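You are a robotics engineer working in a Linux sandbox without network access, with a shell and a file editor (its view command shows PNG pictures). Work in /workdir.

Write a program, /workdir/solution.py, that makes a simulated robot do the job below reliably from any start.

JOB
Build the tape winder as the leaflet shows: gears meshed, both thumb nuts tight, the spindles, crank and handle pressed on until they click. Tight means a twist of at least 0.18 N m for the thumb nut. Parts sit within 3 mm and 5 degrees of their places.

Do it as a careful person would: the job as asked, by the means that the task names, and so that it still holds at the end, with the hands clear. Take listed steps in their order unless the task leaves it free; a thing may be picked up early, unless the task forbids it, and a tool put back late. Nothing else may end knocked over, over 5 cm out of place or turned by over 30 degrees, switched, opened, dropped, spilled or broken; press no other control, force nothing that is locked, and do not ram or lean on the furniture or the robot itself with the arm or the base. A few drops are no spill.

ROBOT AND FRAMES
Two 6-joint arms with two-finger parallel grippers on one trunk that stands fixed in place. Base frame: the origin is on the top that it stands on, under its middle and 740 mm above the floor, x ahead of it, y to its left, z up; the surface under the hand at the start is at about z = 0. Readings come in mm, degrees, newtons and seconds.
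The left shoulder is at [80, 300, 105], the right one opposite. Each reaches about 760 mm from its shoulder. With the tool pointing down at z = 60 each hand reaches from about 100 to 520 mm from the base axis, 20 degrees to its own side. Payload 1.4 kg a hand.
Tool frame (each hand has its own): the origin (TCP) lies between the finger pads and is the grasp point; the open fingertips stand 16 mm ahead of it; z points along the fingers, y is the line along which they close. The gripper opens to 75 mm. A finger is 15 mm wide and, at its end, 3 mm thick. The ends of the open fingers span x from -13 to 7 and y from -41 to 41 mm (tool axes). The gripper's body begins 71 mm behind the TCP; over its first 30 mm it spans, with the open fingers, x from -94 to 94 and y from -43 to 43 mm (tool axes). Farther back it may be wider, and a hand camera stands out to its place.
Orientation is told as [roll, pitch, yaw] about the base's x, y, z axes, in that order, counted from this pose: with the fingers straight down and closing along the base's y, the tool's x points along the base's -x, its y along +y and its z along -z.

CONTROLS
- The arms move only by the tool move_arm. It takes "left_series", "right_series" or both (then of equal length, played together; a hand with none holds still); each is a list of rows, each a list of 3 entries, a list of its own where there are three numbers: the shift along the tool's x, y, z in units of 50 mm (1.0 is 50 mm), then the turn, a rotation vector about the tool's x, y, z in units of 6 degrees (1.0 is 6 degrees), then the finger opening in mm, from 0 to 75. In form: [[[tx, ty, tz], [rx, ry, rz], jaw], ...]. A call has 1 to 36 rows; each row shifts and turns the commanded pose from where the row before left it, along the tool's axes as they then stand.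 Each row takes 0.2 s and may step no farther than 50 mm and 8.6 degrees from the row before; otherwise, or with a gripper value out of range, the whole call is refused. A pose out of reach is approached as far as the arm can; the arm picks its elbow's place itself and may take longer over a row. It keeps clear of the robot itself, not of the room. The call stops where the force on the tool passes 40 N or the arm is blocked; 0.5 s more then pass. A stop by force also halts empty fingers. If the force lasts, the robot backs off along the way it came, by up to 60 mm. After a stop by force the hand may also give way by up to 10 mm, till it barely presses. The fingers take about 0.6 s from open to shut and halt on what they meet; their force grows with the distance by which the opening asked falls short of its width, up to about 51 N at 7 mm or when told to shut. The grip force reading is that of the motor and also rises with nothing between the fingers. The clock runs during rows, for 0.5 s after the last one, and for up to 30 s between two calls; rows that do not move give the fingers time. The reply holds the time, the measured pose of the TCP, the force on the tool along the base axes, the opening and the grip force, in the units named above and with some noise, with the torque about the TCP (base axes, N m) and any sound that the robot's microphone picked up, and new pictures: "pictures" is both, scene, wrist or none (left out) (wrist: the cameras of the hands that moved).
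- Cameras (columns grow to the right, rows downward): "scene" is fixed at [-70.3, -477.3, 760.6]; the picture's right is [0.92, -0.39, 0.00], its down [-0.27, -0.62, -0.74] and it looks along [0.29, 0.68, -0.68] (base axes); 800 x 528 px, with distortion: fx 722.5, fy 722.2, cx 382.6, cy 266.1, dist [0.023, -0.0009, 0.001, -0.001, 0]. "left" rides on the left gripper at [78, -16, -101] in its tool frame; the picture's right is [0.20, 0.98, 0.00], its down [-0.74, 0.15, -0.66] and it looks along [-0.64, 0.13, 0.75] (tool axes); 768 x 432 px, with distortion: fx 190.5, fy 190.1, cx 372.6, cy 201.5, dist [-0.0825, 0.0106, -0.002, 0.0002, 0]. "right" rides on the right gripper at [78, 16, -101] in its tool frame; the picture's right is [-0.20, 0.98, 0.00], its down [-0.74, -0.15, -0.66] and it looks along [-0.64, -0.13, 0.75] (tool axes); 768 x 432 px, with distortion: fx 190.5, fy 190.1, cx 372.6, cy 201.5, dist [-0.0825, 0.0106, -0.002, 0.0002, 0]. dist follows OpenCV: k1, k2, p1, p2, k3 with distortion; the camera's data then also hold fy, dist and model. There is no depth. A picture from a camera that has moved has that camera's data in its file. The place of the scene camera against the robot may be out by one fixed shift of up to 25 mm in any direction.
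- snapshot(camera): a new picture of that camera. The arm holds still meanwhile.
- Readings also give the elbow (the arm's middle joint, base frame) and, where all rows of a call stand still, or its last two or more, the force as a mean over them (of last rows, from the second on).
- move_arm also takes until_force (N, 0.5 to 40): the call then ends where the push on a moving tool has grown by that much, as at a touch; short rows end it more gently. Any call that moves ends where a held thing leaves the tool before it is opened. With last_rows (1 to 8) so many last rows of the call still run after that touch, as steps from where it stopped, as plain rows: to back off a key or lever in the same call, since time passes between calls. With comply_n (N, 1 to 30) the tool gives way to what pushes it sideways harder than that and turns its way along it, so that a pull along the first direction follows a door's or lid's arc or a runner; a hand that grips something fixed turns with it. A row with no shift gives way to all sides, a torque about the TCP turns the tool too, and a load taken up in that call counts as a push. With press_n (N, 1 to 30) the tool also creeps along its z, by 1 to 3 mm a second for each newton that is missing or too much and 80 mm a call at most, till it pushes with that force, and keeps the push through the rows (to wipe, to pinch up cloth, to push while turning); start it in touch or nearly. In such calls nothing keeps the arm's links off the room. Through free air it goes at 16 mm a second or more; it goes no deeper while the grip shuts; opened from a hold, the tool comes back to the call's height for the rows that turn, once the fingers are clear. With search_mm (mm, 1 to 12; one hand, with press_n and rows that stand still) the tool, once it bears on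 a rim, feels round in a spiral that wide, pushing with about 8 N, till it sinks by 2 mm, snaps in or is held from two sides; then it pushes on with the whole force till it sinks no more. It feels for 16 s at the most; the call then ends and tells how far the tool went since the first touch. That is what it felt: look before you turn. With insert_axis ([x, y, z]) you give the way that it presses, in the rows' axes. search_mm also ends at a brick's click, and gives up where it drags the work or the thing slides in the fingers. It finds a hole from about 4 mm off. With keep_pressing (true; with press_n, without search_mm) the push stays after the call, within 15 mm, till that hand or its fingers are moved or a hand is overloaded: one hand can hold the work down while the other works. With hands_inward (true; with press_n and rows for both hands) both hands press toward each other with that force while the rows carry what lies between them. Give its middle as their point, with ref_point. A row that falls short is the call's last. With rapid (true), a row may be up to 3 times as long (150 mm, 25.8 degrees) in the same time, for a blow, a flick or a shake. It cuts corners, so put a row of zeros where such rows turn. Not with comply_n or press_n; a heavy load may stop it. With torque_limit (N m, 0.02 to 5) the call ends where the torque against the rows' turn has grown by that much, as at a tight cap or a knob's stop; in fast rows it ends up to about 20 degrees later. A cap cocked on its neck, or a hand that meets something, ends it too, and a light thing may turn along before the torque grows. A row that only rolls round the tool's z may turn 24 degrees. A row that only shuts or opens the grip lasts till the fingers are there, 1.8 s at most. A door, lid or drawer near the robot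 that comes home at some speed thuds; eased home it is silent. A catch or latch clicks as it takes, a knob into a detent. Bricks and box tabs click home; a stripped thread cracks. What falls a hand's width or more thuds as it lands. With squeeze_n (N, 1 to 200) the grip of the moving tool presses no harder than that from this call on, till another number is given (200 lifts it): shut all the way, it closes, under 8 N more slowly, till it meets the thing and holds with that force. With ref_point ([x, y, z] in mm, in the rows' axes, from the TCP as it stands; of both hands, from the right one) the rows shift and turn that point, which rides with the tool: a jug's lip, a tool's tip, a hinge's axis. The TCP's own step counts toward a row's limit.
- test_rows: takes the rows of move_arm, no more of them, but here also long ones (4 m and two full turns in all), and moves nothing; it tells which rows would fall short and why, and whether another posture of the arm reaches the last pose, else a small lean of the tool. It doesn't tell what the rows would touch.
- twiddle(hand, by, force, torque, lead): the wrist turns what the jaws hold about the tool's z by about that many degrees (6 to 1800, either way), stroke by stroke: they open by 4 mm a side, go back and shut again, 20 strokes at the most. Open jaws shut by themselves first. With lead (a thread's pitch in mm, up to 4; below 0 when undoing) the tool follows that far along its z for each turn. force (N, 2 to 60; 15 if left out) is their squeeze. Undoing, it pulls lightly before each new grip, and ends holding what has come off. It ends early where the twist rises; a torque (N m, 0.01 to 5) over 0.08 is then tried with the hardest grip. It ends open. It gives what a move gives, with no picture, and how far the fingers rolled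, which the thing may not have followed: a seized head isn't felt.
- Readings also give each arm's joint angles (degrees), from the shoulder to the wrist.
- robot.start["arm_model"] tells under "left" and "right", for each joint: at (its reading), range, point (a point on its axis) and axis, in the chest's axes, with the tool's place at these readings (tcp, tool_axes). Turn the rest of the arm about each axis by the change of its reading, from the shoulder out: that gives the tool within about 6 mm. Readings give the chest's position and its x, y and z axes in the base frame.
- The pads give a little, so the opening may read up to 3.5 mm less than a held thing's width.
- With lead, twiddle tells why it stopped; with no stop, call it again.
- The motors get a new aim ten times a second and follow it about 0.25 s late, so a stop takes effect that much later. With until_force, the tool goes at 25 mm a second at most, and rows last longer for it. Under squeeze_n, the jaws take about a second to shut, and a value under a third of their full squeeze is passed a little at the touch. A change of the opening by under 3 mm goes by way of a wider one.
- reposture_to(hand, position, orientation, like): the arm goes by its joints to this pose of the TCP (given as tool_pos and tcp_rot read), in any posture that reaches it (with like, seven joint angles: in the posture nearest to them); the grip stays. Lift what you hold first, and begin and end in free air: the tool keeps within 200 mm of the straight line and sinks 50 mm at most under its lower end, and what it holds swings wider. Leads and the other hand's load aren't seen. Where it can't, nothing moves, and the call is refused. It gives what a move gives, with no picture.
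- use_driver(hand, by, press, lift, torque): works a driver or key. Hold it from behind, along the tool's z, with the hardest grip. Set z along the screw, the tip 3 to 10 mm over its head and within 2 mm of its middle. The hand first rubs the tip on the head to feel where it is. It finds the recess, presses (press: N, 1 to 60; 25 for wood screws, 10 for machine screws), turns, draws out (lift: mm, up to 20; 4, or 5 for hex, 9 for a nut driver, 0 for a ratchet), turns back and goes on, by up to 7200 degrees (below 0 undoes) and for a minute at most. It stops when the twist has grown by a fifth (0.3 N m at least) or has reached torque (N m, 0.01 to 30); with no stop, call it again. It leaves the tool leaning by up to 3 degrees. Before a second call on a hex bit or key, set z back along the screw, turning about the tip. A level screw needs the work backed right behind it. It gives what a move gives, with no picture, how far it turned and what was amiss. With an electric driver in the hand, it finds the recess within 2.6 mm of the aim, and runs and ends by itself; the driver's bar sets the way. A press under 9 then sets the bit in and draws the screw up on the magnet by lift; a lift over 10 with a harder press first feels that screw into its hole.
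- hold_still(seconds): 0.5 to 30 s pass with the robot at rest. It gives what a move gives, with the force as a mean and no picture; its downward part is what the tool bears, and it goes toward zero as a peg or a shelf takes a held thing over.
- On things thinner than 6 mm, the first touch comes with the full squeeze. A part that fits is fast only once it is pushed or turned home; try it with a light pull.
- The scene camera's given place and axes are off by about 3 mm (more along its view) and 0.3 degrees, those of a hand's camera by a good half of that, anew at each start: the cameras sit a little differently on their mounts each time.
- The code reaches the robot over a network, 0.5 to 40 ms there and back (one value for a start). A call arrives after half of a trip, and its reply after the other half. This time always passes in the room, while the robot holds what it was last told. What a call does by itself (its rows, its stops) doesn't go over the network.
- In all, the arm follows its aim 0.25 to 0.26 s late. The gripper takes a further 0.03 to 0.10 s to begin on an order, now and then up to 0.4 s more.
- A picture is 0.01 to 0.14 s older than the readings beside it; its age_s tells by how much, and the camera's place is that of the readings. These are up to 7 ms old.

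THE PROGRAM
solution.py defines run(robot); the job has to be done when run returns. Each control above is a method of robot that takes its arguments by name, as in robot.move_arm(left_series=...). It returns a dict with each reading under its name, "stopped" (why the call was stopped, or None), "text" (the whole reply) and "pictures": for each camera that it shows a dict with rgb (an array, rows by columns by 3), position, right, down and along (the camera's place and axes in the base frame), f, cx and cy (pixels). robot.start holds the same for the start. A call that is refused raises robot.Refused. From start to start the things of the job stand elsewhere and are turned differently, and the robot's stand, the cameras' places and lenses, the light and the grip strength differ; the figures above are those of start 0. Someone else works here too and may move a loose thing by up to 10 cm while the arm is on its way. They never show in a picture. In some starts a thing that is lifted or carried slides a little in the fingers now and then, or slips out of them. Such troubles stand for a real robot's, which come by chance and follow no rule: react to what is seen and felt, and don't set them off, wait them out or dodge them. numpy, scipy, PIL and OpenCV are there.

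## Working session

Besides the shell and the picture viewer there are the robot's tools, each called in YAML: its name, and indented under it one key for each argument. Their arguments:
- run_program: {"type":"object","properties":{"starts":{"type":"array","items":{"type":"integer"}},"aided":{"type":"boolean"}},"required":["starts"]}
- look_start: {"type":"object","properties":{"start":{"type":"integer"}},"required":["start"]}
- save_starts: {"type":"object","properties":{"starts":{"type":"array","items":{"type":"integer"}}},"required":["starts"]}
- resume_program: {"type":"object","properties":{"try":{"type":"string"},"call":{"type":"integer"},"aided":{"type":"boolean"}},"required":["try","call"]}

Start 0 reads:
time: 0.0
left_tool_pos: [398.1, 294.7, 112.8]
left_tcp_rot: [-0.5, 0.7, -0.1]
left_force: [0.5, 0.1, -0.5]
left_torque: [-0.03, -0.02, 0.02]
left_grip_width: 75.0
left_grasp_force: 0.1
left_joint angles: [0.6, 25.3, 0.0, 76.4, 78.9, 89.5, 0.6]
left_elbow: [193.0, 296.2, 344.4]
right_tool_pos: [397.3, -295.6, 119.2]
right_tcp_rot: [0.5, 1.8, 0.1]
right_force: [0.5, -0.4, -1.1]
right_torque: [0.02, -0.03, 0.0]
right_grip_width: 74.6
right_grasp_force: 0.0
right_joint angles: [0.5, 26.4, 0.0, 73.7, 81.8, 89.5, 0.4]
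right_elbow: [197.2, -298.4, 342.6]
chest position: [-0.0, -0.0, 105.0]
chest axes: [[1.0, 0.0, 0.0], [0.0, 1.0, 0.0], [0.0, 0.0, 1.0]]
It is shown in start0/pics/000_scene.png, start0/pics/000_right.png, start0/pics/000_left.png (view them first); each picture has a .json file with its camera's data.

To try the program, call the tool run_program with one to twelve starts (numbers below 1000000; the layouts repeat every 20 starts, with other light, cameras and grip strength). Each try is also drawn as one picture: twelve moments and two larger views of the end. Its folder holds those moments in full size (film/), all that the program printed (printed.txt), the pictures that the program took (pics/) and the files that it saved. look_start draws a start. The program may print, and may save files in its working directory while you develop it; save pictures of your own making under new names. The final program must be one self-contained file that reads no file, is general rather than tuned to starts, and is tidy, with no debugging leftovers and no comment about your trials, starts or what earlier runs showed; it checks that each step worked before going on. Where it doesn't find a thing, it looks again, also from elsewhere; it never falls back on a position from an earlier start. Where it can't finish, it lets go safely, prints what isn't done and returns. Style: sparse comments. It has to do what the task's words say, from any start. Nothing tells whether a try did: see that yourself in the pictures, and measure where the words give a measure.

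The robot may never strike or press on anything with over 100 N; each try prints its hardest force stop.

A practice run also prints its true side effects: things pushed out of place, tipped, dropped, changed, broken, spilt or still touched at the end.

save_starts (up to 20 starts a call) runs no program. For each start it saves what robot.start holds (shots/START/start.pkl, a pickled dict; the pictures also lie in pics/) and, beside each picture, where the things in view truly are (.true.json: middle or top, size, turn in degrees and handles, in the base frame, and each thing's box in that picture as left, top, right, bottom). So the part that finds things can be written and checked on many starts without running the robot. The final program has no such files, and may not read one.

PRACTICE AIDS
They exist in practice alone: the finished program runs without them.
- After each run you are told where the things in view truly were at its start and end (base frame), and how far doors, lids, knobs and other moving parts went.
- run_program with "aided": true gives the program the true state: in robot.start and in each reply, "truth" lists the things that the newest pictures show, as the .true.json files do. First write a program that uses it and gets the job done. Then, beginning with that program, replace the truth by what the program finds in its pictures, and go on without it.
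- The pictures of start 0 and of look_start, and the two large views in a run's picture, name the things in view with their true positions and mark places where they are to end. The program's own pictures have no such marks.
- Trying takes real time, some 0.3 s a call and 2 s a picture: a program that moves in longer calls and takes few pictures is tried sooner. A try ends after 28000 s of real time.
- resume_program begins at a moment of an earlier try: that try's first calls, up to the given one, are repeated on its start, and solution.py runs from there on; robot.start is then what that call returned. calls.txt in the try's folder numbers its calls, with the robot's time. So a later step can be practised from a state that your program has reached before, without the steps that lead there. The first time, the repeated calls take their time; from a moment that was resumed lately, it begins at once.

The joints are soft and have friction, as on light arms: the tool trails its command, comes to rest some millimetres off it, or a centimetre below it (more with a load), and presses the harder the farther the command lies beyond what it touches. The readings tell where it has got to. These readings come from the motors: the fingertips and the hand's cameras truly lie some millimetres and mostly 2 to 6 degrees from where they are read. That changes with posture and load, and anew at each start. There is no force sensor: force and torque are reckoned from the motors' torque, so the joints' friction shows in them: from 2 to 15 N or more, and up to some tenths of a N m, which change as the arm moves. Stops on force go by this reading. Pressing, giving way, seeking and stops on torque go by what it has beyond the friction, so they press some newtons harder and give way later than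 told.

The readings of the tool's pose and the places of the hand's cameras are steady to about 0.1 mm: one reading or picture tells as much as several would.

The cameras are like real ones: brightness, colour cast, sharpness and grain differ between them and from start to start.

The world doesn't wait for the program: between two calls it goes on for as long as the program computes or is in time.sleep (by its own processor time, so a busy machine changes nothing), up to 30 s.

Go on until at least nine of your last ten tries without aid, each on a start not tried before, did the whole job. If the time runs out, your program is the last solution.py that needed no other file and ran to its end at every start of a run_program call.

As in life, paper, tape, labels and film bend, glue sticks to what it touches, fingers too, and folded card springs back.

```bash
cd /workdir; ls -laR . | head -50; nproc; free -g; python3 -c "import cv2, scipy, numpy; print(cv2.__version__, scipy.__version__, numpy.__version__)"; pip list 2>/dev/null
```

```text
.:
total 16
drwxr-xr-x  4 agent agent 4096 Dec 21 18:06 .
drwxr-xr-x 22 root  root  4096 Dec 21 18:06 ..
drwxr-xr-x  2 agent agent 4096 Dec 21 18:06 pics
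drwxr-xr-x  3 agent agent 4096 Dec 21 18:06 start0

./pics:
total 8
drwxr-xr-x 2 agent agent 4096 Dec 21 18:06 .
drwxr-xr-x 4 agent agent 4096 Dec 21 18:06 ..

./start0:
total 12
drwxr-xr-x 3 agent agent 4096 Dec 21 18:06 .
drwxr-xr-x 4 agent agent 4096 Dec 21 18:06 ..
drwxr-xr-x 2 agent agent 4096 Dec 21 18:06 pics

./start0/pics:
total 1484
drwxr-xr-x 2 agent agent   4096 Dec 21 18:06 .
drwxr-xr-x 3 agent agent   4096 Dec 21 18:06 ..
-rw-r--r-- 1 agent agent    273 Jan  1  1970 000_left.json
-rw-r--r-- 1 agent agent 446252 Jan  1  1970 000_left.png
-rw-r--r-- 1 agent agent    275 Jan  1  1970 000_right.json
-rw-r--r-- 1 agent agent 384248 Jan  1  1970 000_right.png
-rw-r--r-- 1 agent agent    272 Jan  1  1970 000_scene.json
-rw-r--r-- 1 agent agent 663856 Jan  1  1970 000_scene.png
2
               total        used        free      shared  buff/cache   available
Mem:               3           0           3           0           0           3
Swap:              0           0           0
4.12.0 1.16.1 2.3.5
```

View /workdir/start0/pics/000_scene.png

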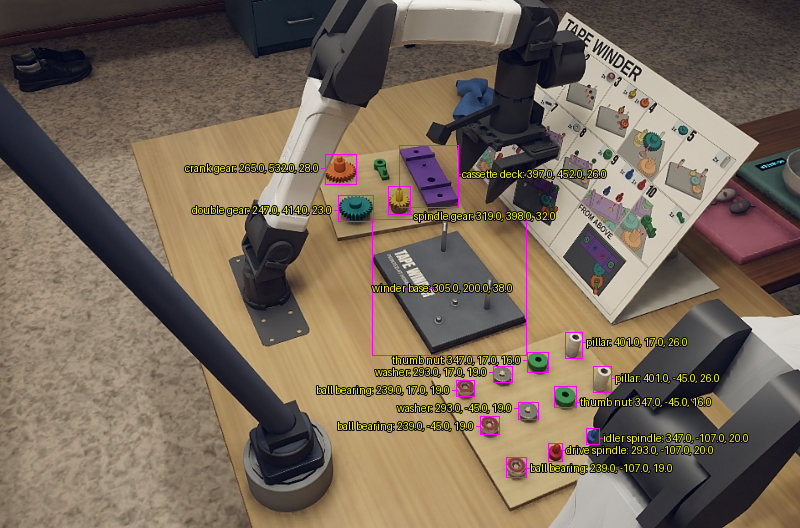

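View /workdir/start0/pics/000_right.png

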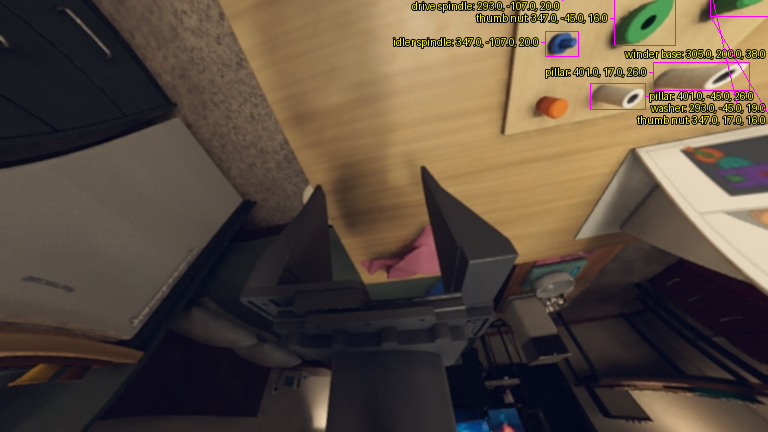

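View /workdir/start0/pics/000_left.png

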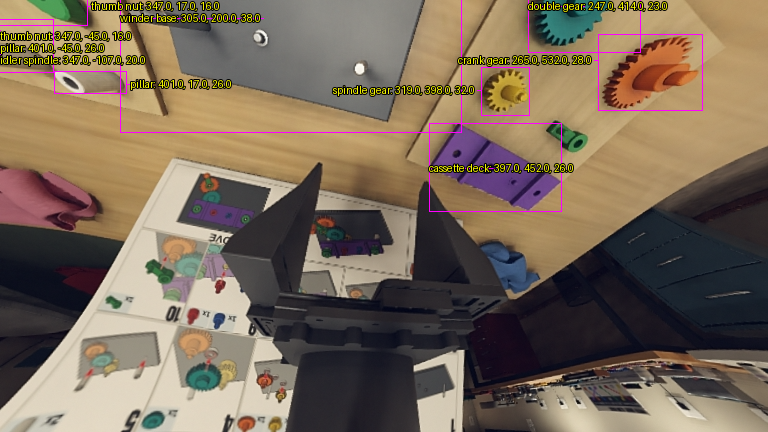

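save_starts:
  starts: [0,1,2,3,4,5,6,7,8,9,10,11,12,13,14,15,16,17,18,19]

```text
shots/0: start.pkl, pics/000_scene.true.json, pics/000_right.true.json, pics/000_left.true.json
shots/1: start.pkl, pics/000_scene.true.json, pics/000_right.true.json, pics/000_left.true.json
shots/2: start.pkl, pics/000_scene.true.json, pics/000_right.true.json, pics/000_left.true.json
shots/3: start.pkl, pics/000_scene.true.json, pics/000_right.true.json, pics/000_left.true.json
shots/4: start.pkl, pics/000_scene.true.json, pics/000_right.true.json, pics/000_left.true.json
shots/5: start.pkl, pics/000_scene.true.json, pics/000_right.true.json, pics/000_left.true.json
shots/6: start.pkl, pics/000_scene.true.json, pics/000_right.true.json, pics/000_left.true.json
shots/7: start.pkl, pics/000_scene.true.json, pics/000_right.true.json, pics/000_left.true.json
shots/8: start.pkl, pics/000_scene.true.json, pics/000_right.true.json, pics/000_left.true.json
shots/9: start.pkl, pics/000_scene.true.json, pics/000_right.true.json, pics/000_left.true.json
shots/10: start.pkl, pics/000_scene.true.json, pics/000_right.true.json, pics/000_left.true.json
shots/11: start.pkl, pics/000_scene.true.json, pics/000_right.true.json, pics/000_left.true.json
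shots/12: start.pkl, pics/000_scene.true.json, pics/000_right.true.json, pics/000_left.true.json
shots/13: start.pkl, pics/000_scene.true.json, pics/000_right.true.json, pics/000_left.true.json
shots/14: start.pkl, pics/000_scene.true.json, pics/000_right.true.json, pics/000_left.true.json
shots/15: start.pkl, pics/000_scene.true.json, pics/000_right.true.json, pics/000_left.true.json
shots/16: start.pkl, pics/000_scene.true.json, pics/000_right.true.json, pics/000_left.true.json
shots/17: start.pkl, pics/000_scene.true.json, pics/000_right.true.json, pics/000_left.true.json
shots/18: start.pkl, pics/000_scene.true.json, pics/000_right.true.json, pics/000_left.true.json
shots/19: start.pkl, pics/000_scene.true.json, pics/000_right.true.json, pics/000_left.true.json
```

```bash
cd /workdir; cat start0/pics/*.json; ls -R shots | head -30; cat shots/0/pics/000_scene.true.json
```

```text
{"position": [321.7, 280.0, 215.2], "right": [-0.2017, 0.9795, -0.006], "down": [0.7464, 0.1577, 0.6466], "along": [0.6342, 0.1259, -0.7628], "f": 190.5, "cx": 372.6, "cy": 201.5, "fy": 190.1, "dist": [-0.0825, 0.0106, -0.002, 0.0002, 0], "model": "radial", "age_s": 0.101}{"position": [323.4, -280.4, 224.3], "right": [0.2024, 0.9793, 0.0012], "down": [0.7593, -0.1577, 0.6314], "along": [0.6185, -0.1269, -0.7754], "f": 190.5, "cx": 372.6, "cy": 201.5, "fy": 190.1, "dist": [-0.0825, 0.0106, -0.002, 0.0002, 0], "model": "radial", "age_s": 0.086}{"position": [-70.3, -477.3, 760.6], "right": [0.9195, -0.3932, 0.0], "down": [-0.2661, -0.6224, -0.7361], "along": [0.2894, 0.6768, -0.6769], "f": 722.5, "cx": 382.6, "cy": 266.1, "fy": 722.2, "dist": [0.023, -0.0009, 0.001, -0.001, 0], "model": "radial", "age_s": 0.099}shots:
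0
1
10
11
12
13
14
15
16
17
18
19
2
3
4
5
6
7
8
9

shots/0:
pics
start.pkl

shots/0/pics:
000_left.json
000_left.png
000_left.true.json
{"time_s": 0.0, "things": [{"name": "winder base", "centre": [305.0, 200.0, 38.0], "size": [210.0, 150.0, 75.0], "yaw": -90.0, "tilt": 0, "foot_top_z": [0.0, 75.0], "box": [372, 219, 526, 355]}, {"name": "ball bearing", "centre": [239.0, 17.0, 19.0], "size": [22.0, 21.0, 7.0], "yaw": -90.0, "tilt": 0, "foot_top_z": [15.0, 22.0], "box": [456, 380, 474, 396]}, {"name": "ball bearing", "centre": [239.0, -45.0, 19.0], "size": [22.0, 21.0, 7.0], "yaw": -90.0, "tilt": 0, "foot_top_z": [15.0, 22.0], "box": [480, 416, 499, 434]}, {"name": "ball bearing", "centre": [239.0, -107.0, 19.0], "size": [22.0, 21.0, 7.0], "yaw": -90.0, "tilt": 0, "foot_top_z": [15.0, 22.0], "box": [506, 457, 526, 477]}, {"name": "crank gear", "centre": [265.0, 532.0, 28.0], "size": [56.0, 56.0, 38.0], "yaw": -98.0, "tilt": 0, "foot_top_z": [9.0, 47.0], "box": [325, 154, 356, 184]}, {"name": "double gear", "centre": [247.0, 414.0, 23.0], "size": [56.0, 56.0, 28.0], "yaw": -98.0, "tilt": 0, "foot_top_z": [9.0, 37.0], "box": [338, 195, 373, 221]}, {"name": "spindle gear", "centre": [319.0, 398.0, 32.0], "size": [36.0, 36.0, 46.0], "yaw": -98.0, "tilt": 0, "foot_top_z": [9.0, 55.0], "box": [388, 186, 410, 214]}, {"name": "cassette deck", "centre": [397.0, 452.0, 26.0], "size": [168.0, 54.0, 16.0], "yaw": -98.0, "tilt": 0, "foot_top_z": [18.0, 34.0], "box": [399, 145, 458, 207]}, {"name": "pillar", "centre": [401.0, 17.0, 26.0], "size": [16.0, 15.0, 34.0], "yaw": -90.0, "tilt": 0, "foot_top_z": [9.0, 43.0], "box": [565, 332, 582, 358]}, {"name": "washer", "centre": [293.0, 17.0, 19.0], "size": [24.0, 23.0, 2.0], "yaw": -90.0, "tilt": 0, "foot_top_z": [18.0, 20.0], "box": [493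, 366, 512, 382]}, {"name": "pillar", "centre": [401.0, -45.0, 26.0], "size": [16.0, 15.0, 34.0], "yaw": -90.0, "tilt": 0, "foot_top_z": [9.0, 43.0], "box": [593, 366, 611, 392]}, {"name": "washer", "centre": [293.0, -45.0, 19.0], "size": [24.0, 23.0, 2.0], "yaw": -90.0, "tilt": 0, "foot_top_z": [18.0, 20.0], "box": [518, 402, 538, 419]}, {"name": "thumb nut", "centre": [347.0, 17.0, 16.0], "size": [26.0, 25.0, 14.0], "yaw": -90.0, "tilt": 0, "foot_top_z": [9.0, 23.0], "box": [527, 352, 548, 372]}, {"name": "thumb nut", "centre": [347.0, -45.0, 16.0], "size": [26.0, 25.0, 14.0], "yaw": -90.0, "tilt": 0, "foot_top_z": [9.0, 23.0], "box": [554, 386, 576, 407]}, {"name": "drive spindle", "centre": [293.0, -107.0, 20.0], "size": [16.0, 16.0, 21.0], "yaw": -90.0, "tilt": 0, "foot_top_z": [9.0, 30.0], "box": [548, 443, 562, 461]}, {"name": "idler spindle", "centre": [347.0, -107.0, 20.0], "size": [16.0, 16.0, 21.0], "yaw": -90.0, "tilt": 0, "foot_top_z": [9.0, 30.0], "box": [586, 428, 599, 444]}]}
```

```bash
cd /workdir; cat > /tmp/a.py <<'E'
import pickle, json, numpy as np, cv2
s=pickle.load(open('shots/0/start.pkl','rb'))
for k,v in s.items():
    if k=='pictures':
        for c,d in v.items(): print(c,{a:(b if a!='rgb' else b.shape) for a,b in d.items()})
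    else: print(k,v)
ims=[cv2.imread(f'shots/{i}/pics/000_scene.png') for i in range(20)]
print([i.shape for i in ims])
ims=[cv2.resize(i,(500,330),interpolation=cv2.INTER_AREA) for i in ims]
for j in range(2):
    sub=ims[j*12:(j+1)*12]
    while len(sub)<12: sub.append(np.zeros_like(ims[0]))
    cv2.imwrite(f'/tmp/m{j}.png',np.vstack([np.hstack(sub[r*4:r*4+4]) for r in range(3)]))
E
python3 /tmp/a.py
```

```text
stopped None
text time: 0.0
left_tool_pos: [398.1, 294.7, 112.8]
left_tcp_rot: [-0.5, 0.7, -0.1]
left_force: [0.5, 0.1, -0.5]
left_torque: [-0.03, -0.02, 0.02]
left_grip_width: 75.0
left_grasp_force: 0.1
left_joint angles: [0.6, 25.3, 0.0, 76.4, 78.9, 89.5, 0.6]
left_elbow: [193.0, 296.2, 344.4]
right_tool_pos: [397.3, -295.6, 119.2]
right_tcp_rot: [0.5, 1.8, 0.1]
right_force: [0.5, -0.4, -1.1]
right_torque: [0.02, -0.03, 0.0]
right_grip_width: 74.6
right_grasp_force: 0.0
right_joint angles: [0.5, 26.4, 0.0, 73.7, 81.8, 89.5, 0.4]
right_elbow: [197.2, -298.4, 342.6]
chest position: [-0.0, -0.0, 105.0]
chest axes: [[1.0, 0.0, 0.0], [0.0, 1.0, 0.0], [0.0, 0.0, 1.0]]
time 0.0
left_tool_pos [398.1, 294.7, 112.8]
left_tcp_rot [-0.5, 0.7, -0.1]
left_force [0.5, 0.1, -0.5]
left_torque [-0.03, -0.02, 0.02]
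left_grip_width 75.0
left_grasp_force 0.1
left_joint angles [0.6, 25.3, 0.0, 76.4, 78.9, 89.5, 0.6]
left_elbow [193.0, 296.2, 344.4]
right_tool_pos [397.3, -295.6, 119.2]
right_tcp_rot [0.5, 1.8, 0.1]
right_force [0.5, -0.4, -1.1]
right_torque [0.02, -0.03, 0.0]
right_grip_width 74.6
right_grasp_force 0.0
right_joint angles [0.5, 26.4, 0.0, 73.7, 81.8, 89.5, 0.4]
right_elbow [197.2, -298.4, 342.6]
chest position [-0.0, -0.0, 105.0]
chest axes [[1.0, 0.0, 0.0], [0.0, 1.0, 0.0], [0.0, 0.0, 1.0]]
scene {'position': array([ -70.3, -477.3,  760.6]), 'right': array([ 0.9195, -0.3932,  0.    ]), 'down': array([-0.2661, -0.6224, -0.7361]), 'along': array([ 0.2894,  0.6768, -0.6769]), 'f': 722.5, 'cx': 382.6, 'cy': 266.1, 'fy': 722.2, 'dist': array([ 0.023 , -0.0009,  0.001 , -0.001 ,  0.    ]), 'model': 'radial', 'age_s': 0.099, 'rgb': (528, 800, 3)}
right {'position': array([ 323.4, -280.4,  224.3]), 'right': array([0.2024, 0.9793, 0.0012]), 'down': array([ 0.7593, -0.1577,  0.6314]), 'along': array([ 0.6185, -0.1269, -0.7754]), 'f': 190.5, 'cx': 372.6, 'cy': 201.5, 'fy': 190.1, 'dist': array([-0.0825,  0.0106, -0.002 ,  0.0002,  0.    ]), 'model': 'radial', 'age_s': 0.086, 'rgb': (432, 768, 3)}
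left {'position': array([321.7, 280. , 215.2]), 'right': array([-0.2017,  0.9795, -0.006 ]), 'down': array([0.7464, 0.1577, 0.6466]), 'along': array([ 0.6342,  0.1259, -0.7628]), 'f': 190.5, 'cx': 372.6, 'cy': 201.5, 'fy': 190.1, 'dist': array([-0.0825,  0.0106, -0.002 ,  0.0002,  0.    ]), 'model': 'radial', 'age_s': 0.101, 'rgb': (432, 768, 3)}
arm_model {'left': {'at': [0.6, 25.31, 0.0, 76.44, 78.89, 89.54, 0.55], 'range': [[-148.0, 173.0], [-88.0, 118.0], [0.0, 0.0], [2.0, 175.0], [-88.0, 88.0], [2.0, 178.0], [-118.0, 118.0]], 'point': [[60.0, 300.0, -40.9], [80.0, 299.8, 0.0], [80.0, 299.8, 0.0], [192.8, 298.6, 238.7], [444.9, 295.9, 247.5], [483.6, 295.5, 173.1], [443.7, 295.7, 138.3]], 'axis': [[0.0, 0.0, -1.0], [0.0105, 0.9999, 0.0], [0.0, 0.0, 0.0], [0.0105, 0.9999, 0.0], [0.0105, 0.9999, 0.0], [0.9999, -0.0105, -0.0113], [0.0114, 0.008, 0.9999]], 'slides': [False, False, False, False, False, False, False], 'tcp': [398.2, 294.7, 7.8], 'tool_axes': [[-0.9999, 0.0009, 0.0113], [0.0008, 1.0, -0.008], [-0.0114, -0.008, -0.9999]]}, 'right': {'at': [0.47, 26.36, 0.0, 73.69, 81.79, 89.49, 0.4], 'range': [[-148.0, 173.0], [-88.0, 118.0], [0.0, 0.0], [2.0, 175.0], [-88.0, 88.0], [2.0, 178.0], [-118.0, 118.0]], 'point': [[60.0, -300.0, -40.9], [80.0, -299.8, 0.0], [80.0, -299.8, 0.0], [197.2, -298.9, 236.6], [448.9, -296.8, 252.9], [486.0, -296.5, 177.7], [445.4, -296.6, 143.7]], 'axis': [[0.0, 0.0, 1.0], [-0.0081, 1.0, 0.0], [0.0, 0.0, 0.0], [-0.0081, 1.0, 0.0], [-0.0081, 1.0, 0.0], [-0.9995, -0.0081, 0.0321], [-0.0321, 0.0086, -0.9994]], 'slides': [False, False, False, False, False, False, False], 'tcp': [397.2, -295.5, 14.2], 'tool_axes': [[-0.9995, -0.0012, 0.0321], [-0.0009, 1.0, 0.0086], [-0.0321, 0.0086, -0.9994]]}}
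[(528, 800, 3), (528, 800, 3), (528, 800, 3), (528, 800, 3), (528, 800, 3), (528, 800, 3), (528, 800, 3), (528, 800, 3), (528, 800, 3), (528, 800, 3), (528, 800, 3), (528, 800, 3), (528, 800, 3), (528, 800, 3), (528, 800, 3), (528, 800, 3), (528, 800, 3), (528, 800, 3), (528, 800, 3), (528, 800, 3)]
```

View /tmp/m0.png

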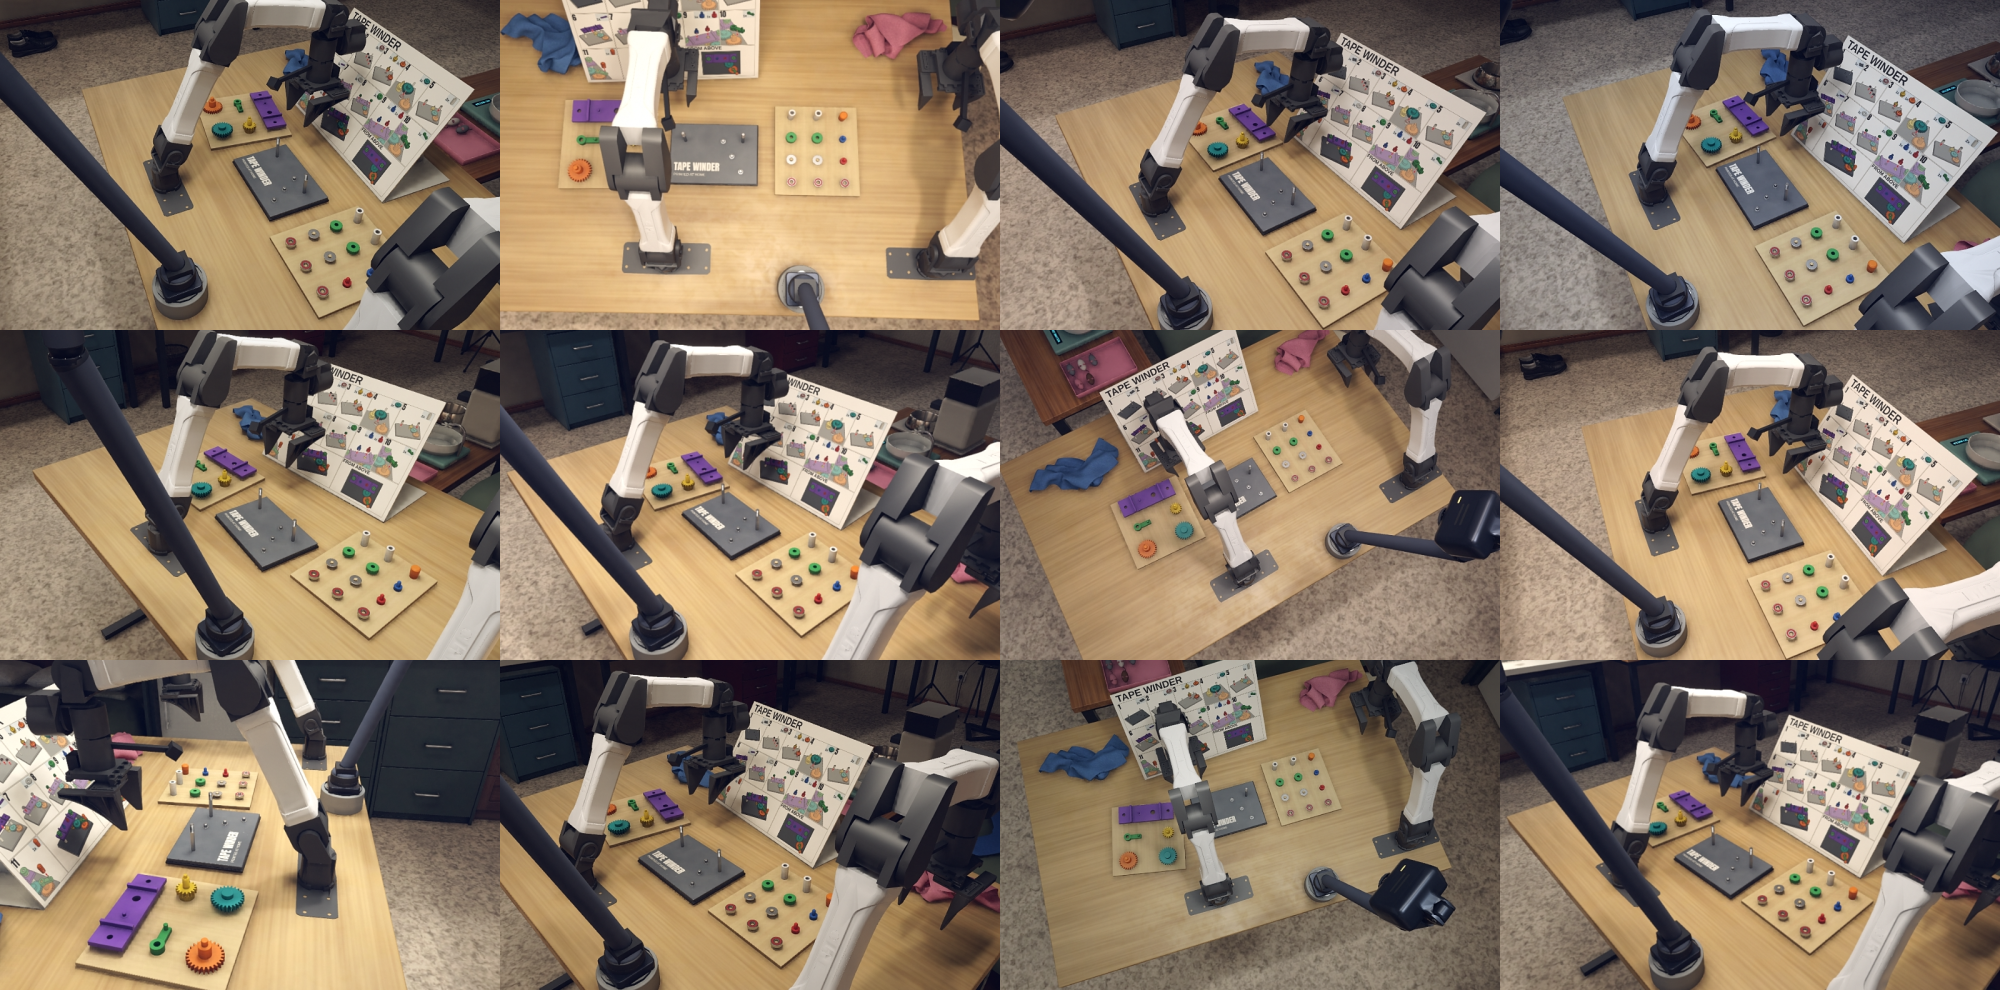

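View /tmp/m1.png

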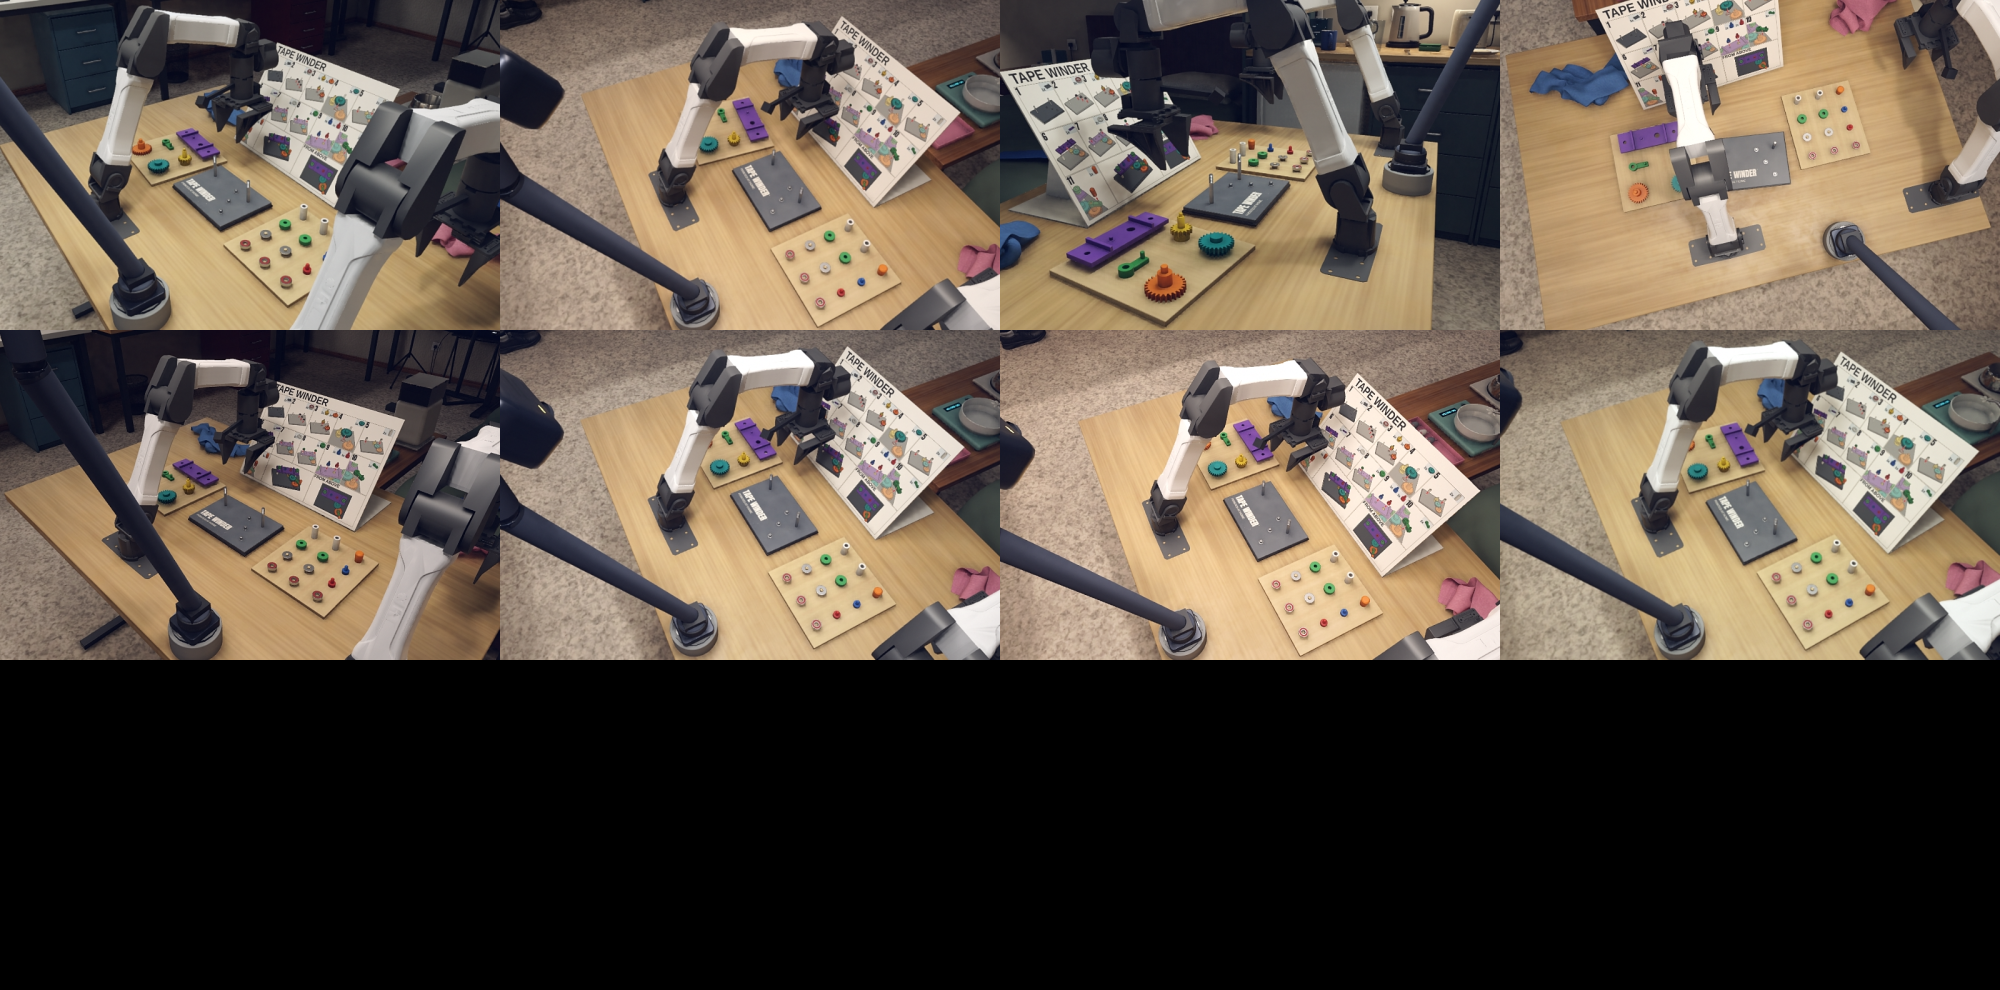

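```bash
cd /workdir; cat > /tmp/a.py <<'E'
import pickle, json, numpy as np, cv2
names=set()
for i in range(20):
    T={}
    for c in ['scene','left','right']:
        for t in json.load(open(f'shots/{i}/pics/000_{c}.true.json'))['things']:
            T[(t['name'],tuple(t['centre']))]=t
    s=pickle.load(open(f'shots/{i}/start.pkl','rb'))
    print(i, 'cam',s['pictures']['scene']['position'], s['left_tool_pos'], s['right_tool_pos'], s['pictures']['left']['f'],s['pictures']['right']['f'])
    for k,t in sorted(T.items()):
        if t['name'] not in names or i in (1,) or t['name'] in('winder base','cassette deck','drive spindle','crank gear'):
            print('    ',t['name'],t['centre'],t['size'],t['yaw'],t['foot_top_z'], {a:b for a,b in t.items() if a not in('name','centre','size','yaw','tilt','foot_top_z','box')})
        names.add(t['name'])
E
python3 /tmp/a.py
```

```text
0 cam [ -70.3 -477.3  760.6] [398.1, 294.7, 112.8] [397.3, -295.6, 119.2] 190.5 190.5
     ball bearing [239.0, -107.0, 19.0] [22.0, 21.0, 7.0] -90.0 [15.0, 22.0] {}
     cassette deck [397.0, 452.0, 26.0] [168.0, 54.0, 16.0] -98.0 [18.0, 34.0] {}
     crank gear [265.0, 532.0, 28.0] [56.0, 56.0, 38.0] -98.0 [9.0, 47.0] {}
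     double gear [247.0, 414.0, 23.0] [56.0, 56.0, 28.0] -98.0 [9.0, 37.0] {}
     drive spindle [293.0, -107.0, 20.0] [16.0, 16.0, 21.0] -90.0 [9.0, 30.0] {}
     idler spindle [347.0, -107.0, 20.0] [16.0, 16.0, 21.0] -90.0 [9.0, 30.0] {}
     pillar [401.0, -45.0, 26.0] [16.0, 15.0, 34.0] -90.0 [9.0, 43.0] {}
     spindle gear [319.0, 398.0, 32.0] [36.0, 36.0, 46.0] -98.0 [9.0, 55.0] {}
     thumb nut [347.0, -45.0, 16.0] [26.0, 25.0, 14.0] -90.0 [9.0, 23.0] {}
     washer [293.0, -45.0, 19.0] [24.0, 23.0, 2.0] -90.0 [18.0, 20.0] {}
     winder base [305.0, 200.0, 38.0] [210.0, 150.0, 75.0] -90.0 [0.0, 75.0] {}
1 cam [  49.8  148.9 1057.8] [395.8, 295.3, 112.4] [397.5, -295.3, 118.7] 190.5 190.5
     ball bearing [239.0, -107.0, 19.0] [22.0, 21.0, 7.0] -90.0 [15.0, 22.0] {}
     ball bearing [239.0, -45.0, 19.0] [22.0, 21.0, 7.0] -90.0 [15.0, 22.0] {}
     ball bearing [239.0, 17.0, 19.0] [22.0, 21.0, 7.0] -90.0 [15.0, 22.0] {}
     cassette deck [402.0, 456.0, 26.0] [168.0, 54.0, 16.0] -89.0 [18.0, 34.0] {}
     crank gear [258.0, 512.0, 28.0] [56.0, 56.0, 38.0] -89.0 [9.0, 47.0] {}
     double gear [261.0, 392.0, 23.0] [56.0, 56.0, 28.0] -89.0 [9.0, 37.0] {}
     drive spindle [293.0, -107.0, 20.0] [16.0, 16.0, 21.0] -90.0 [9.0, 30.0] {}
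     idler spindle [347.0, -107.0, 20.0] [16.0, 16.0, 21.0] -90.0 [9.0, 30.0] {}
     pillar [401.0, -45.0, 26.0] [16.0, 15.0, 34.0] -90.0 [9.0, 43.0] {}
     pillar [401.0, 17.0, 26.0] [16.0, 15.0, 34.0] -90.0 [9.0, 43.0] {}
     spindle gear [334.0, 389.0, 32.0] [36.0, 36.0, 46.0] -89.0 [9.0, 55.0] {}
     thumb nut [347.0, -45.0, 16.0] [26.0, 25.0, 14.0] -90.0 [9.0, 23.0] {}
     thumb nut [347.0, 17.0, 16.0] [26.0, 25.0, 14.0] -90.0 [9.0, 23.0] {}
     washer [293.0, -45.0, 19.0] [24.0, 23.0, 2.0] -90.0 [18.0, 20.0] {}
     washer [293.0, 17.0, 19.0] [24.0, 23.0, 2.0] -90.0 [18.0, 20.0] {}
     winder base [305.0, 200.0, 38.0] [210.0, 150.0, 75.0] -90.0 [0.0, 75.0] {}
2 cam [-118.7 -424.7  780. ] [397.8, 295.6, 103.4] [396.3, -295.5, 119.7] 190.5 190.5
     cassette deck [415.0, 449.0, 26.0] [168.0, 54.0, 16.0] -89.0 [18.0, 34.0] {}
     crank gear [271.0, 506.0, 28.0] [56.0, 56.0, 38.0] -89.0 [9.0, 47.0] {}
     drive spindle [293.0, -107.0, 20.0] [16.0, 16.0, 21.0] -90.0 [9.0, 30.0] {}
     winder base [305.0, 200.0, 38.0] [210.0, 150.0, 75.0] -90.0 [0.0, 75.0] {}
3 cam [ -49.  -408.3  835.2] [396.6, 295.0, 112.7] [398.2, -295.1, 118.7] 190.5 190.5
     cassette deck [390.0, 446.0, 26.0] [168.0, 54.0, 16.0] -86.0 [18.0, 34.0] {}
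     crank gear [243.0, 495.0, 28.0] [56.0, 56.0, 38.0] -86.0 [9.0, 47.0] {}
     drive spindle [293.0, -107.0, 20.0] [16.0, 16.0, 21.0] -90.0 [9.0, 30.0] {}
     winder base [305.0, 200.0, 38.0] [210.0, 150.0, 75.0] -90.0 [0.0, 75.0] {}
4 cam [-288.6 -401.7  685. ] [391.7, 295.4, 113.4] [396.5, -295.4, 119.6] 190.5 190.5
     cassette deck [374.0, 465.0, 26.0] [168.0, 54.0, 16.0] -88.0 [18.0, 34.0] {}
     crank gear [229.0, 521.0, 28.0] [56.0, 56.0, 38.0] -88.0 [9.0, 47.0] {}
     drive spindle [293.0, -107.0, 20.0] [16.0, 16.0, 21.0] -90.0 [9.0, 30.0] {}
     winder base [262.0, 192.0, 38.0] [210.0, 150.0, 75.0] -99.0 [0.0, 75.0] {}
5 cam [-181.1 -473.3  671.5] [397.4, 295.7, 114.8] [396.7, -295.1, 119.8] 190.5 190.5
     cassette deck [385.0, 445.0, 26.0] [168.0, 54.0, 16.0] -98.0 [18.0, 34.0] {}
     crank gear [252.0, 525.0, 28.0] [56.0, 56.0, 38.0] -98.0 [9.0, 47.0] {}
     drive spindle [293.0, -107.0, 20.0] [16.0, 16.0, 21.0] -90.0 [9.0, 30.0] {}
     winder base [305.0, 200.0, 38.0] [210.0, 150.0, 75.0] -90.0 [0.0, 75.0] {}
6 cam [-110.4  412.4 1329.3] [398.0, 294.7, 112.0] [397.1, -295.9, 119.2] 190.5 190.5
     cassette deck [406.0, 442.0, 26.0] [168.0, 54.0, 16.0] -93.0 [18.0, 34.0] {}
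     crank gear [267.0, 511.0, 28.0] [56.0, 56.0, 38.0] -93.0 [9.0, 47.0] {}
     drive spindle [293.0, -107.0, 20.0] [16.0, 16.0, 21.0] -90.0 [9.0, 30.0] {}
     winder base [293.0, 198.0, 38.0] [210.0, 150.0, 75.0] -89.0 [0.0, 75.0] {}
7 cam [ -24.6 -447.8  826.7] [398.3, 294.9, 112.6] [398.0, -295.7, 119.0] 190.5 190.5
     cassette deck [365.0, 463.0, 26.0] [168.0, 54.0, 16.0] -92.0 [18.0, 34.0] {}
     crank gear [224.0, 529.0, 28.0] [56.0, 56.0, 38.0] -92.0 [9.0, 47.0] {}
     drive spindle [293.0, -107.0, 20.0] [16.0, 16.0, 21.0] -90.0 [9.0, 30.0] {}
     winder base [305.0, 200.0, 38.0] [210.0, 150.0, 75.0] -90.0 [0.0, 75.0] {}
8 cam [123.8 970.4 510.6] [397.0, 295.7, 113.3] [397.3, -295.5, 119.2] 190.5 190.5
     cassette deck [356.0, 445.0, 26.0] [168.0, 54.0, 16.0] -96.0 [18.0, 34.0] {}
     crank gear [220.0, 520.0, 28.0] [56.0, 56.0, 38.0] -96.0 [9.0, 47.0] {}
     drive spindle [293.0, -107.0, 20.0] [16.0, 16.0, 21.0] -90.0 [9.0, 30.0] {}
     winder base [262.0, 193.0, 38.0] [210.0, 150.0, 75.0] -94.0 [0.0, 75.0] {}
9 cam [-229.7 -506.4  640.3] [397.3, 295.2, 110.8] [397.2, -294.9, 119.1] 190.5 190.5
     cassette deck [385.0, 453.0, 26.0] [168.0, 54.0, 16.0] -103.0 [18.0, 34.0] {}
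     crank gear [260.0, 544.0, 28.0] [56.0, 56.0, 38.0] -103.0 [9.0, 47.0] {}
     drive spindle [292.0, -116.0, 20.0] [16.0, 16.0, 21.0] -90.0 [9.0, 30.0] {}
     winder base [273.0, 186.0, 38.0] [210.0, 150.0, 75.0] -90.0 [0.0, 75.0] {}
10 cam [-141.7  304.  1357.6] [397.7, 294.7, 112.3] [396.7, -295.7, 119.0] 190.5 190.5
     cassette deck [366.0, 446.0, 26.0] [168.0, 54.0, 16.0] -101.0 [18.0, 34.0] {}
     crank gear [237.0, 532.0, 28.0] [56.0, 56.0, 38.0] -101.0 [9.0, 47.0] {}
     drive spindle [293.0, -107.0, 20.0] [16.0, 16.0, 21.0] -90.0 [9.0, 30.0] {}
     winder base [305.0, 200.0, 38.0] [210.0, 150.0, 75.0] -90.0 [0.0, 75.0] {}
11 cam [-263.7 -467.3  668.1] [396.9, 295.3, 106.5] [398.8, -294.7, 121.7] 190.5 190.5
     cassette deck [367.0, 459.0, 26.0] [168.0, 54.0, 16.0] -95.0 [18.0, 34.0] {}
     crank gear [230.0, 532.0, 28.0] [56.0, 56.0, 38.0] -95.0 [9.0, 47.0] {}
     drive spindle [293.0, -107.0, 20.0] [16.0, 16.0, 21.0] -90.0 [9.0, 30.0] {}
     winder base [266.0, 185.0, 38.0] [210.0, 150.0, 75.0] -87.0 [0.0, 75.0] {}
12 cam [-188.4 -521.8  637.4] [396.0, 295.4, 112.9] [396.4, -295.9, 120.0] 190.5 190.5
     cassette deck [386.0, 435.0, 26.0] [168.0, 54.0, 16.0] -95.0 [18.0, 34.0] {}
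     crank gear [248.0, 506.0, 28.0] [56.0, 56.0, 38.0] -95.0 [9.0, 47.0] {}
     drive spindle [293.0, -107.0, 20.0] [16.0, 16.0, 21.0] -90.0 [9.0, 30.0] {}
     winder base [305.0, 200.0, 38.0] [210.0, 150.0, 75.0] -90.0 [0.0, 75.0] {}
13 cam [ -64.8 -343.8  892.3] [396.8, 295.3, 113.2] [397.6, -295.4, 118.8] 190.5 190.5
     cassette deck [357.0, 444.0, 26.0] [168.0, 54.0, 16.0] -98.0 [18.0, 34.0] {}
     crank gear [224.0, 524.0, 28.0] [56.0, 56.0, 38.0] -98.0 [9.0, 47.0] {}
     drive spindle [293.0, -107.0, 20.0] [16.0, 16.0, 21.0] -90.0 [9.0, 30.0] {}
     winder base [305.0, 200.0, 38.0] [210.0, 150.0, 75.0] -90.0 [0.0, 75.0] {}
14 cam [-22.7 965.9 377.3] [397.0, 295.4, 112.7] [396.8, -295.7, 118.9] 190.5 190.5
     cassette deck [404.0, 454.0, 26.0] [168.0, 54.0, 16.0] -99.0 [18.0, 34.0] {}
     crank gear [272.0, 535.0, 28.0] [56.0, 56.0, 38.0] -99.0 [9.0, 47.0] {}
     drive spindle [293.0, -107.0, 20.0] [16.0, 16.0, 21.0] -90.0 [9.0, 30.0] {}
     winder base [305.0, 200.0, 38.0] [210.0, 150.0, 75.0] -90.0 [0.0, 75.0] {}
15 cam [  73.5  262.9 1038.8] [396.8, 295.6, 112.5] [397.4, -295.6, 119.0] 190.5 190.5
     cassette deck [394.0, 439.0, 26.0] [168.0, 54.0, 16.0] -90.0 [18.0, 34.0] {}
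     crank gear [252.0, 501.0, 28.0] [56.0, 56.0, 38.0] -90.0 [9.0, 47.0] {}
     drive spindle [293.0, -107.0, 20.0] [16.0, 16.0, 21.0] -90.0 [9.0, 30.0] {}
     winder base [265.0, 187.0, 38.0] [210.0, 150.0, 75.0] -97.0 [0.0, 75.0] {}
16 cam [-283.8 -417.9  669.2] [398.1, 295.2, 112.6] [396.9, -295.2, 119.2] 190.5 190.5
     cassette deck [388.0, 461.0, 26.0] [168.0, 54.0, 16.0] -94.0 [18.0, 34.0] {}
     crank gear [250.0, 530.0, 28.0] [56.0, 56.0, 38.0] -94.0 [9.0, 47.0] {}
     drive spindle [293.0, -107.0, 20.0] [16.0, 16.0, 21.0] -90.0 [9.0, 30.0] {}
     winder base [305.0, 200.0, 38.0] [210.0, 150.0, 75.0] -90.0 [0.0, 75.0] {}
17 cam [ -50.8 -327.8  905.8] [397.0, 294.9, 111.8] [398.2, -295.8, 118.9] 190.5 190.5
     cassette deck [387.0, 455.0, 26.0] [168.0, 54.0, 16.0] -90.0 [18.0, 34.0] {}
     crank gear [244.0, 516.0, 28.0] [56.0, 56.0, 38.0] -90.0 [9.0, 47.0] {}
     drive spindle [293.0, -107.0, 20.0] [16.0, 16.0, 21.0] -90.0 [9.0, 30.0] {}
     winder base [305.0, 200.0, 38.0] [210.0, 150.0, 75.0] -90.0 [0.0, 75.0] {}
18 cam [ -10.5 -324.   916.7] [397.2, 295.3, 113.4] [397.0, -295.1, 118.9] 190.5 190.5
     cassette deck [401.0, 462.0, 26.0] [168.0, 54.0, 16.0] -90.0 [18.0, 34.0] {}
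     crank gear [258.0, 522.0, 28.0] [56.0, 56.0, 38.0] -90.0 [9.0, 47.0] {}
     drive spindle [293.0, -107.0, 20.0] [16.0, 16.0, 21.0] -90.0 [9.0, 30.0] {}
     winder base [305.0, 200.0, 38.0] [210.0, 150.0, 75.0] -90.0 [0.0, 75.0] {}
19 cam [ -60.7 -341.   879.1] [396.4, 295.3, 112.7] [397.6, -295.2, 118.8] 190.5 190.5
     cassette deck [367.0, 432.0, 26.0] [168.0, 54.0, 16.0] -97.0 [18.0, 34.0] {}
     crank gear [232.0, 508.0, 28.0] [56.0, 56.0, 38.0] -97.0 [9.0, 47.0] {}
     drive spindle [293.0, -107.0, 20.0] [16.0, 16.0, 21.0] -90.0 [9.0, 30.0] {}
     winder base [268.0, 190.0, 38.0] [210.0, 150.0, 75.0] -91.0 [0.0, 75.0] {}
```

```bash
cd /workdir; cat > /tmp/a.py <<'E'
import cv2
im=cv2.imread('shots/18/pics/000_scene.png')
cv2.imwrite('/tmp/m0.png',cv2.resize(im[10:400,440:790],None,fx=3.5,fy=3.5,interpolation=cv2.INTER_CUBIC))
im=cv2.imread('shots/14/pics/000_scene.png')
cv2.imwrite('/tmp/m1.png',cv2.resize(im[200:528,60:560],None,fx=3,fy=3,interpolation=cv2.INTER_CUBIC))
E
python3 /tmp/a.py
```

```text
(no output)
```

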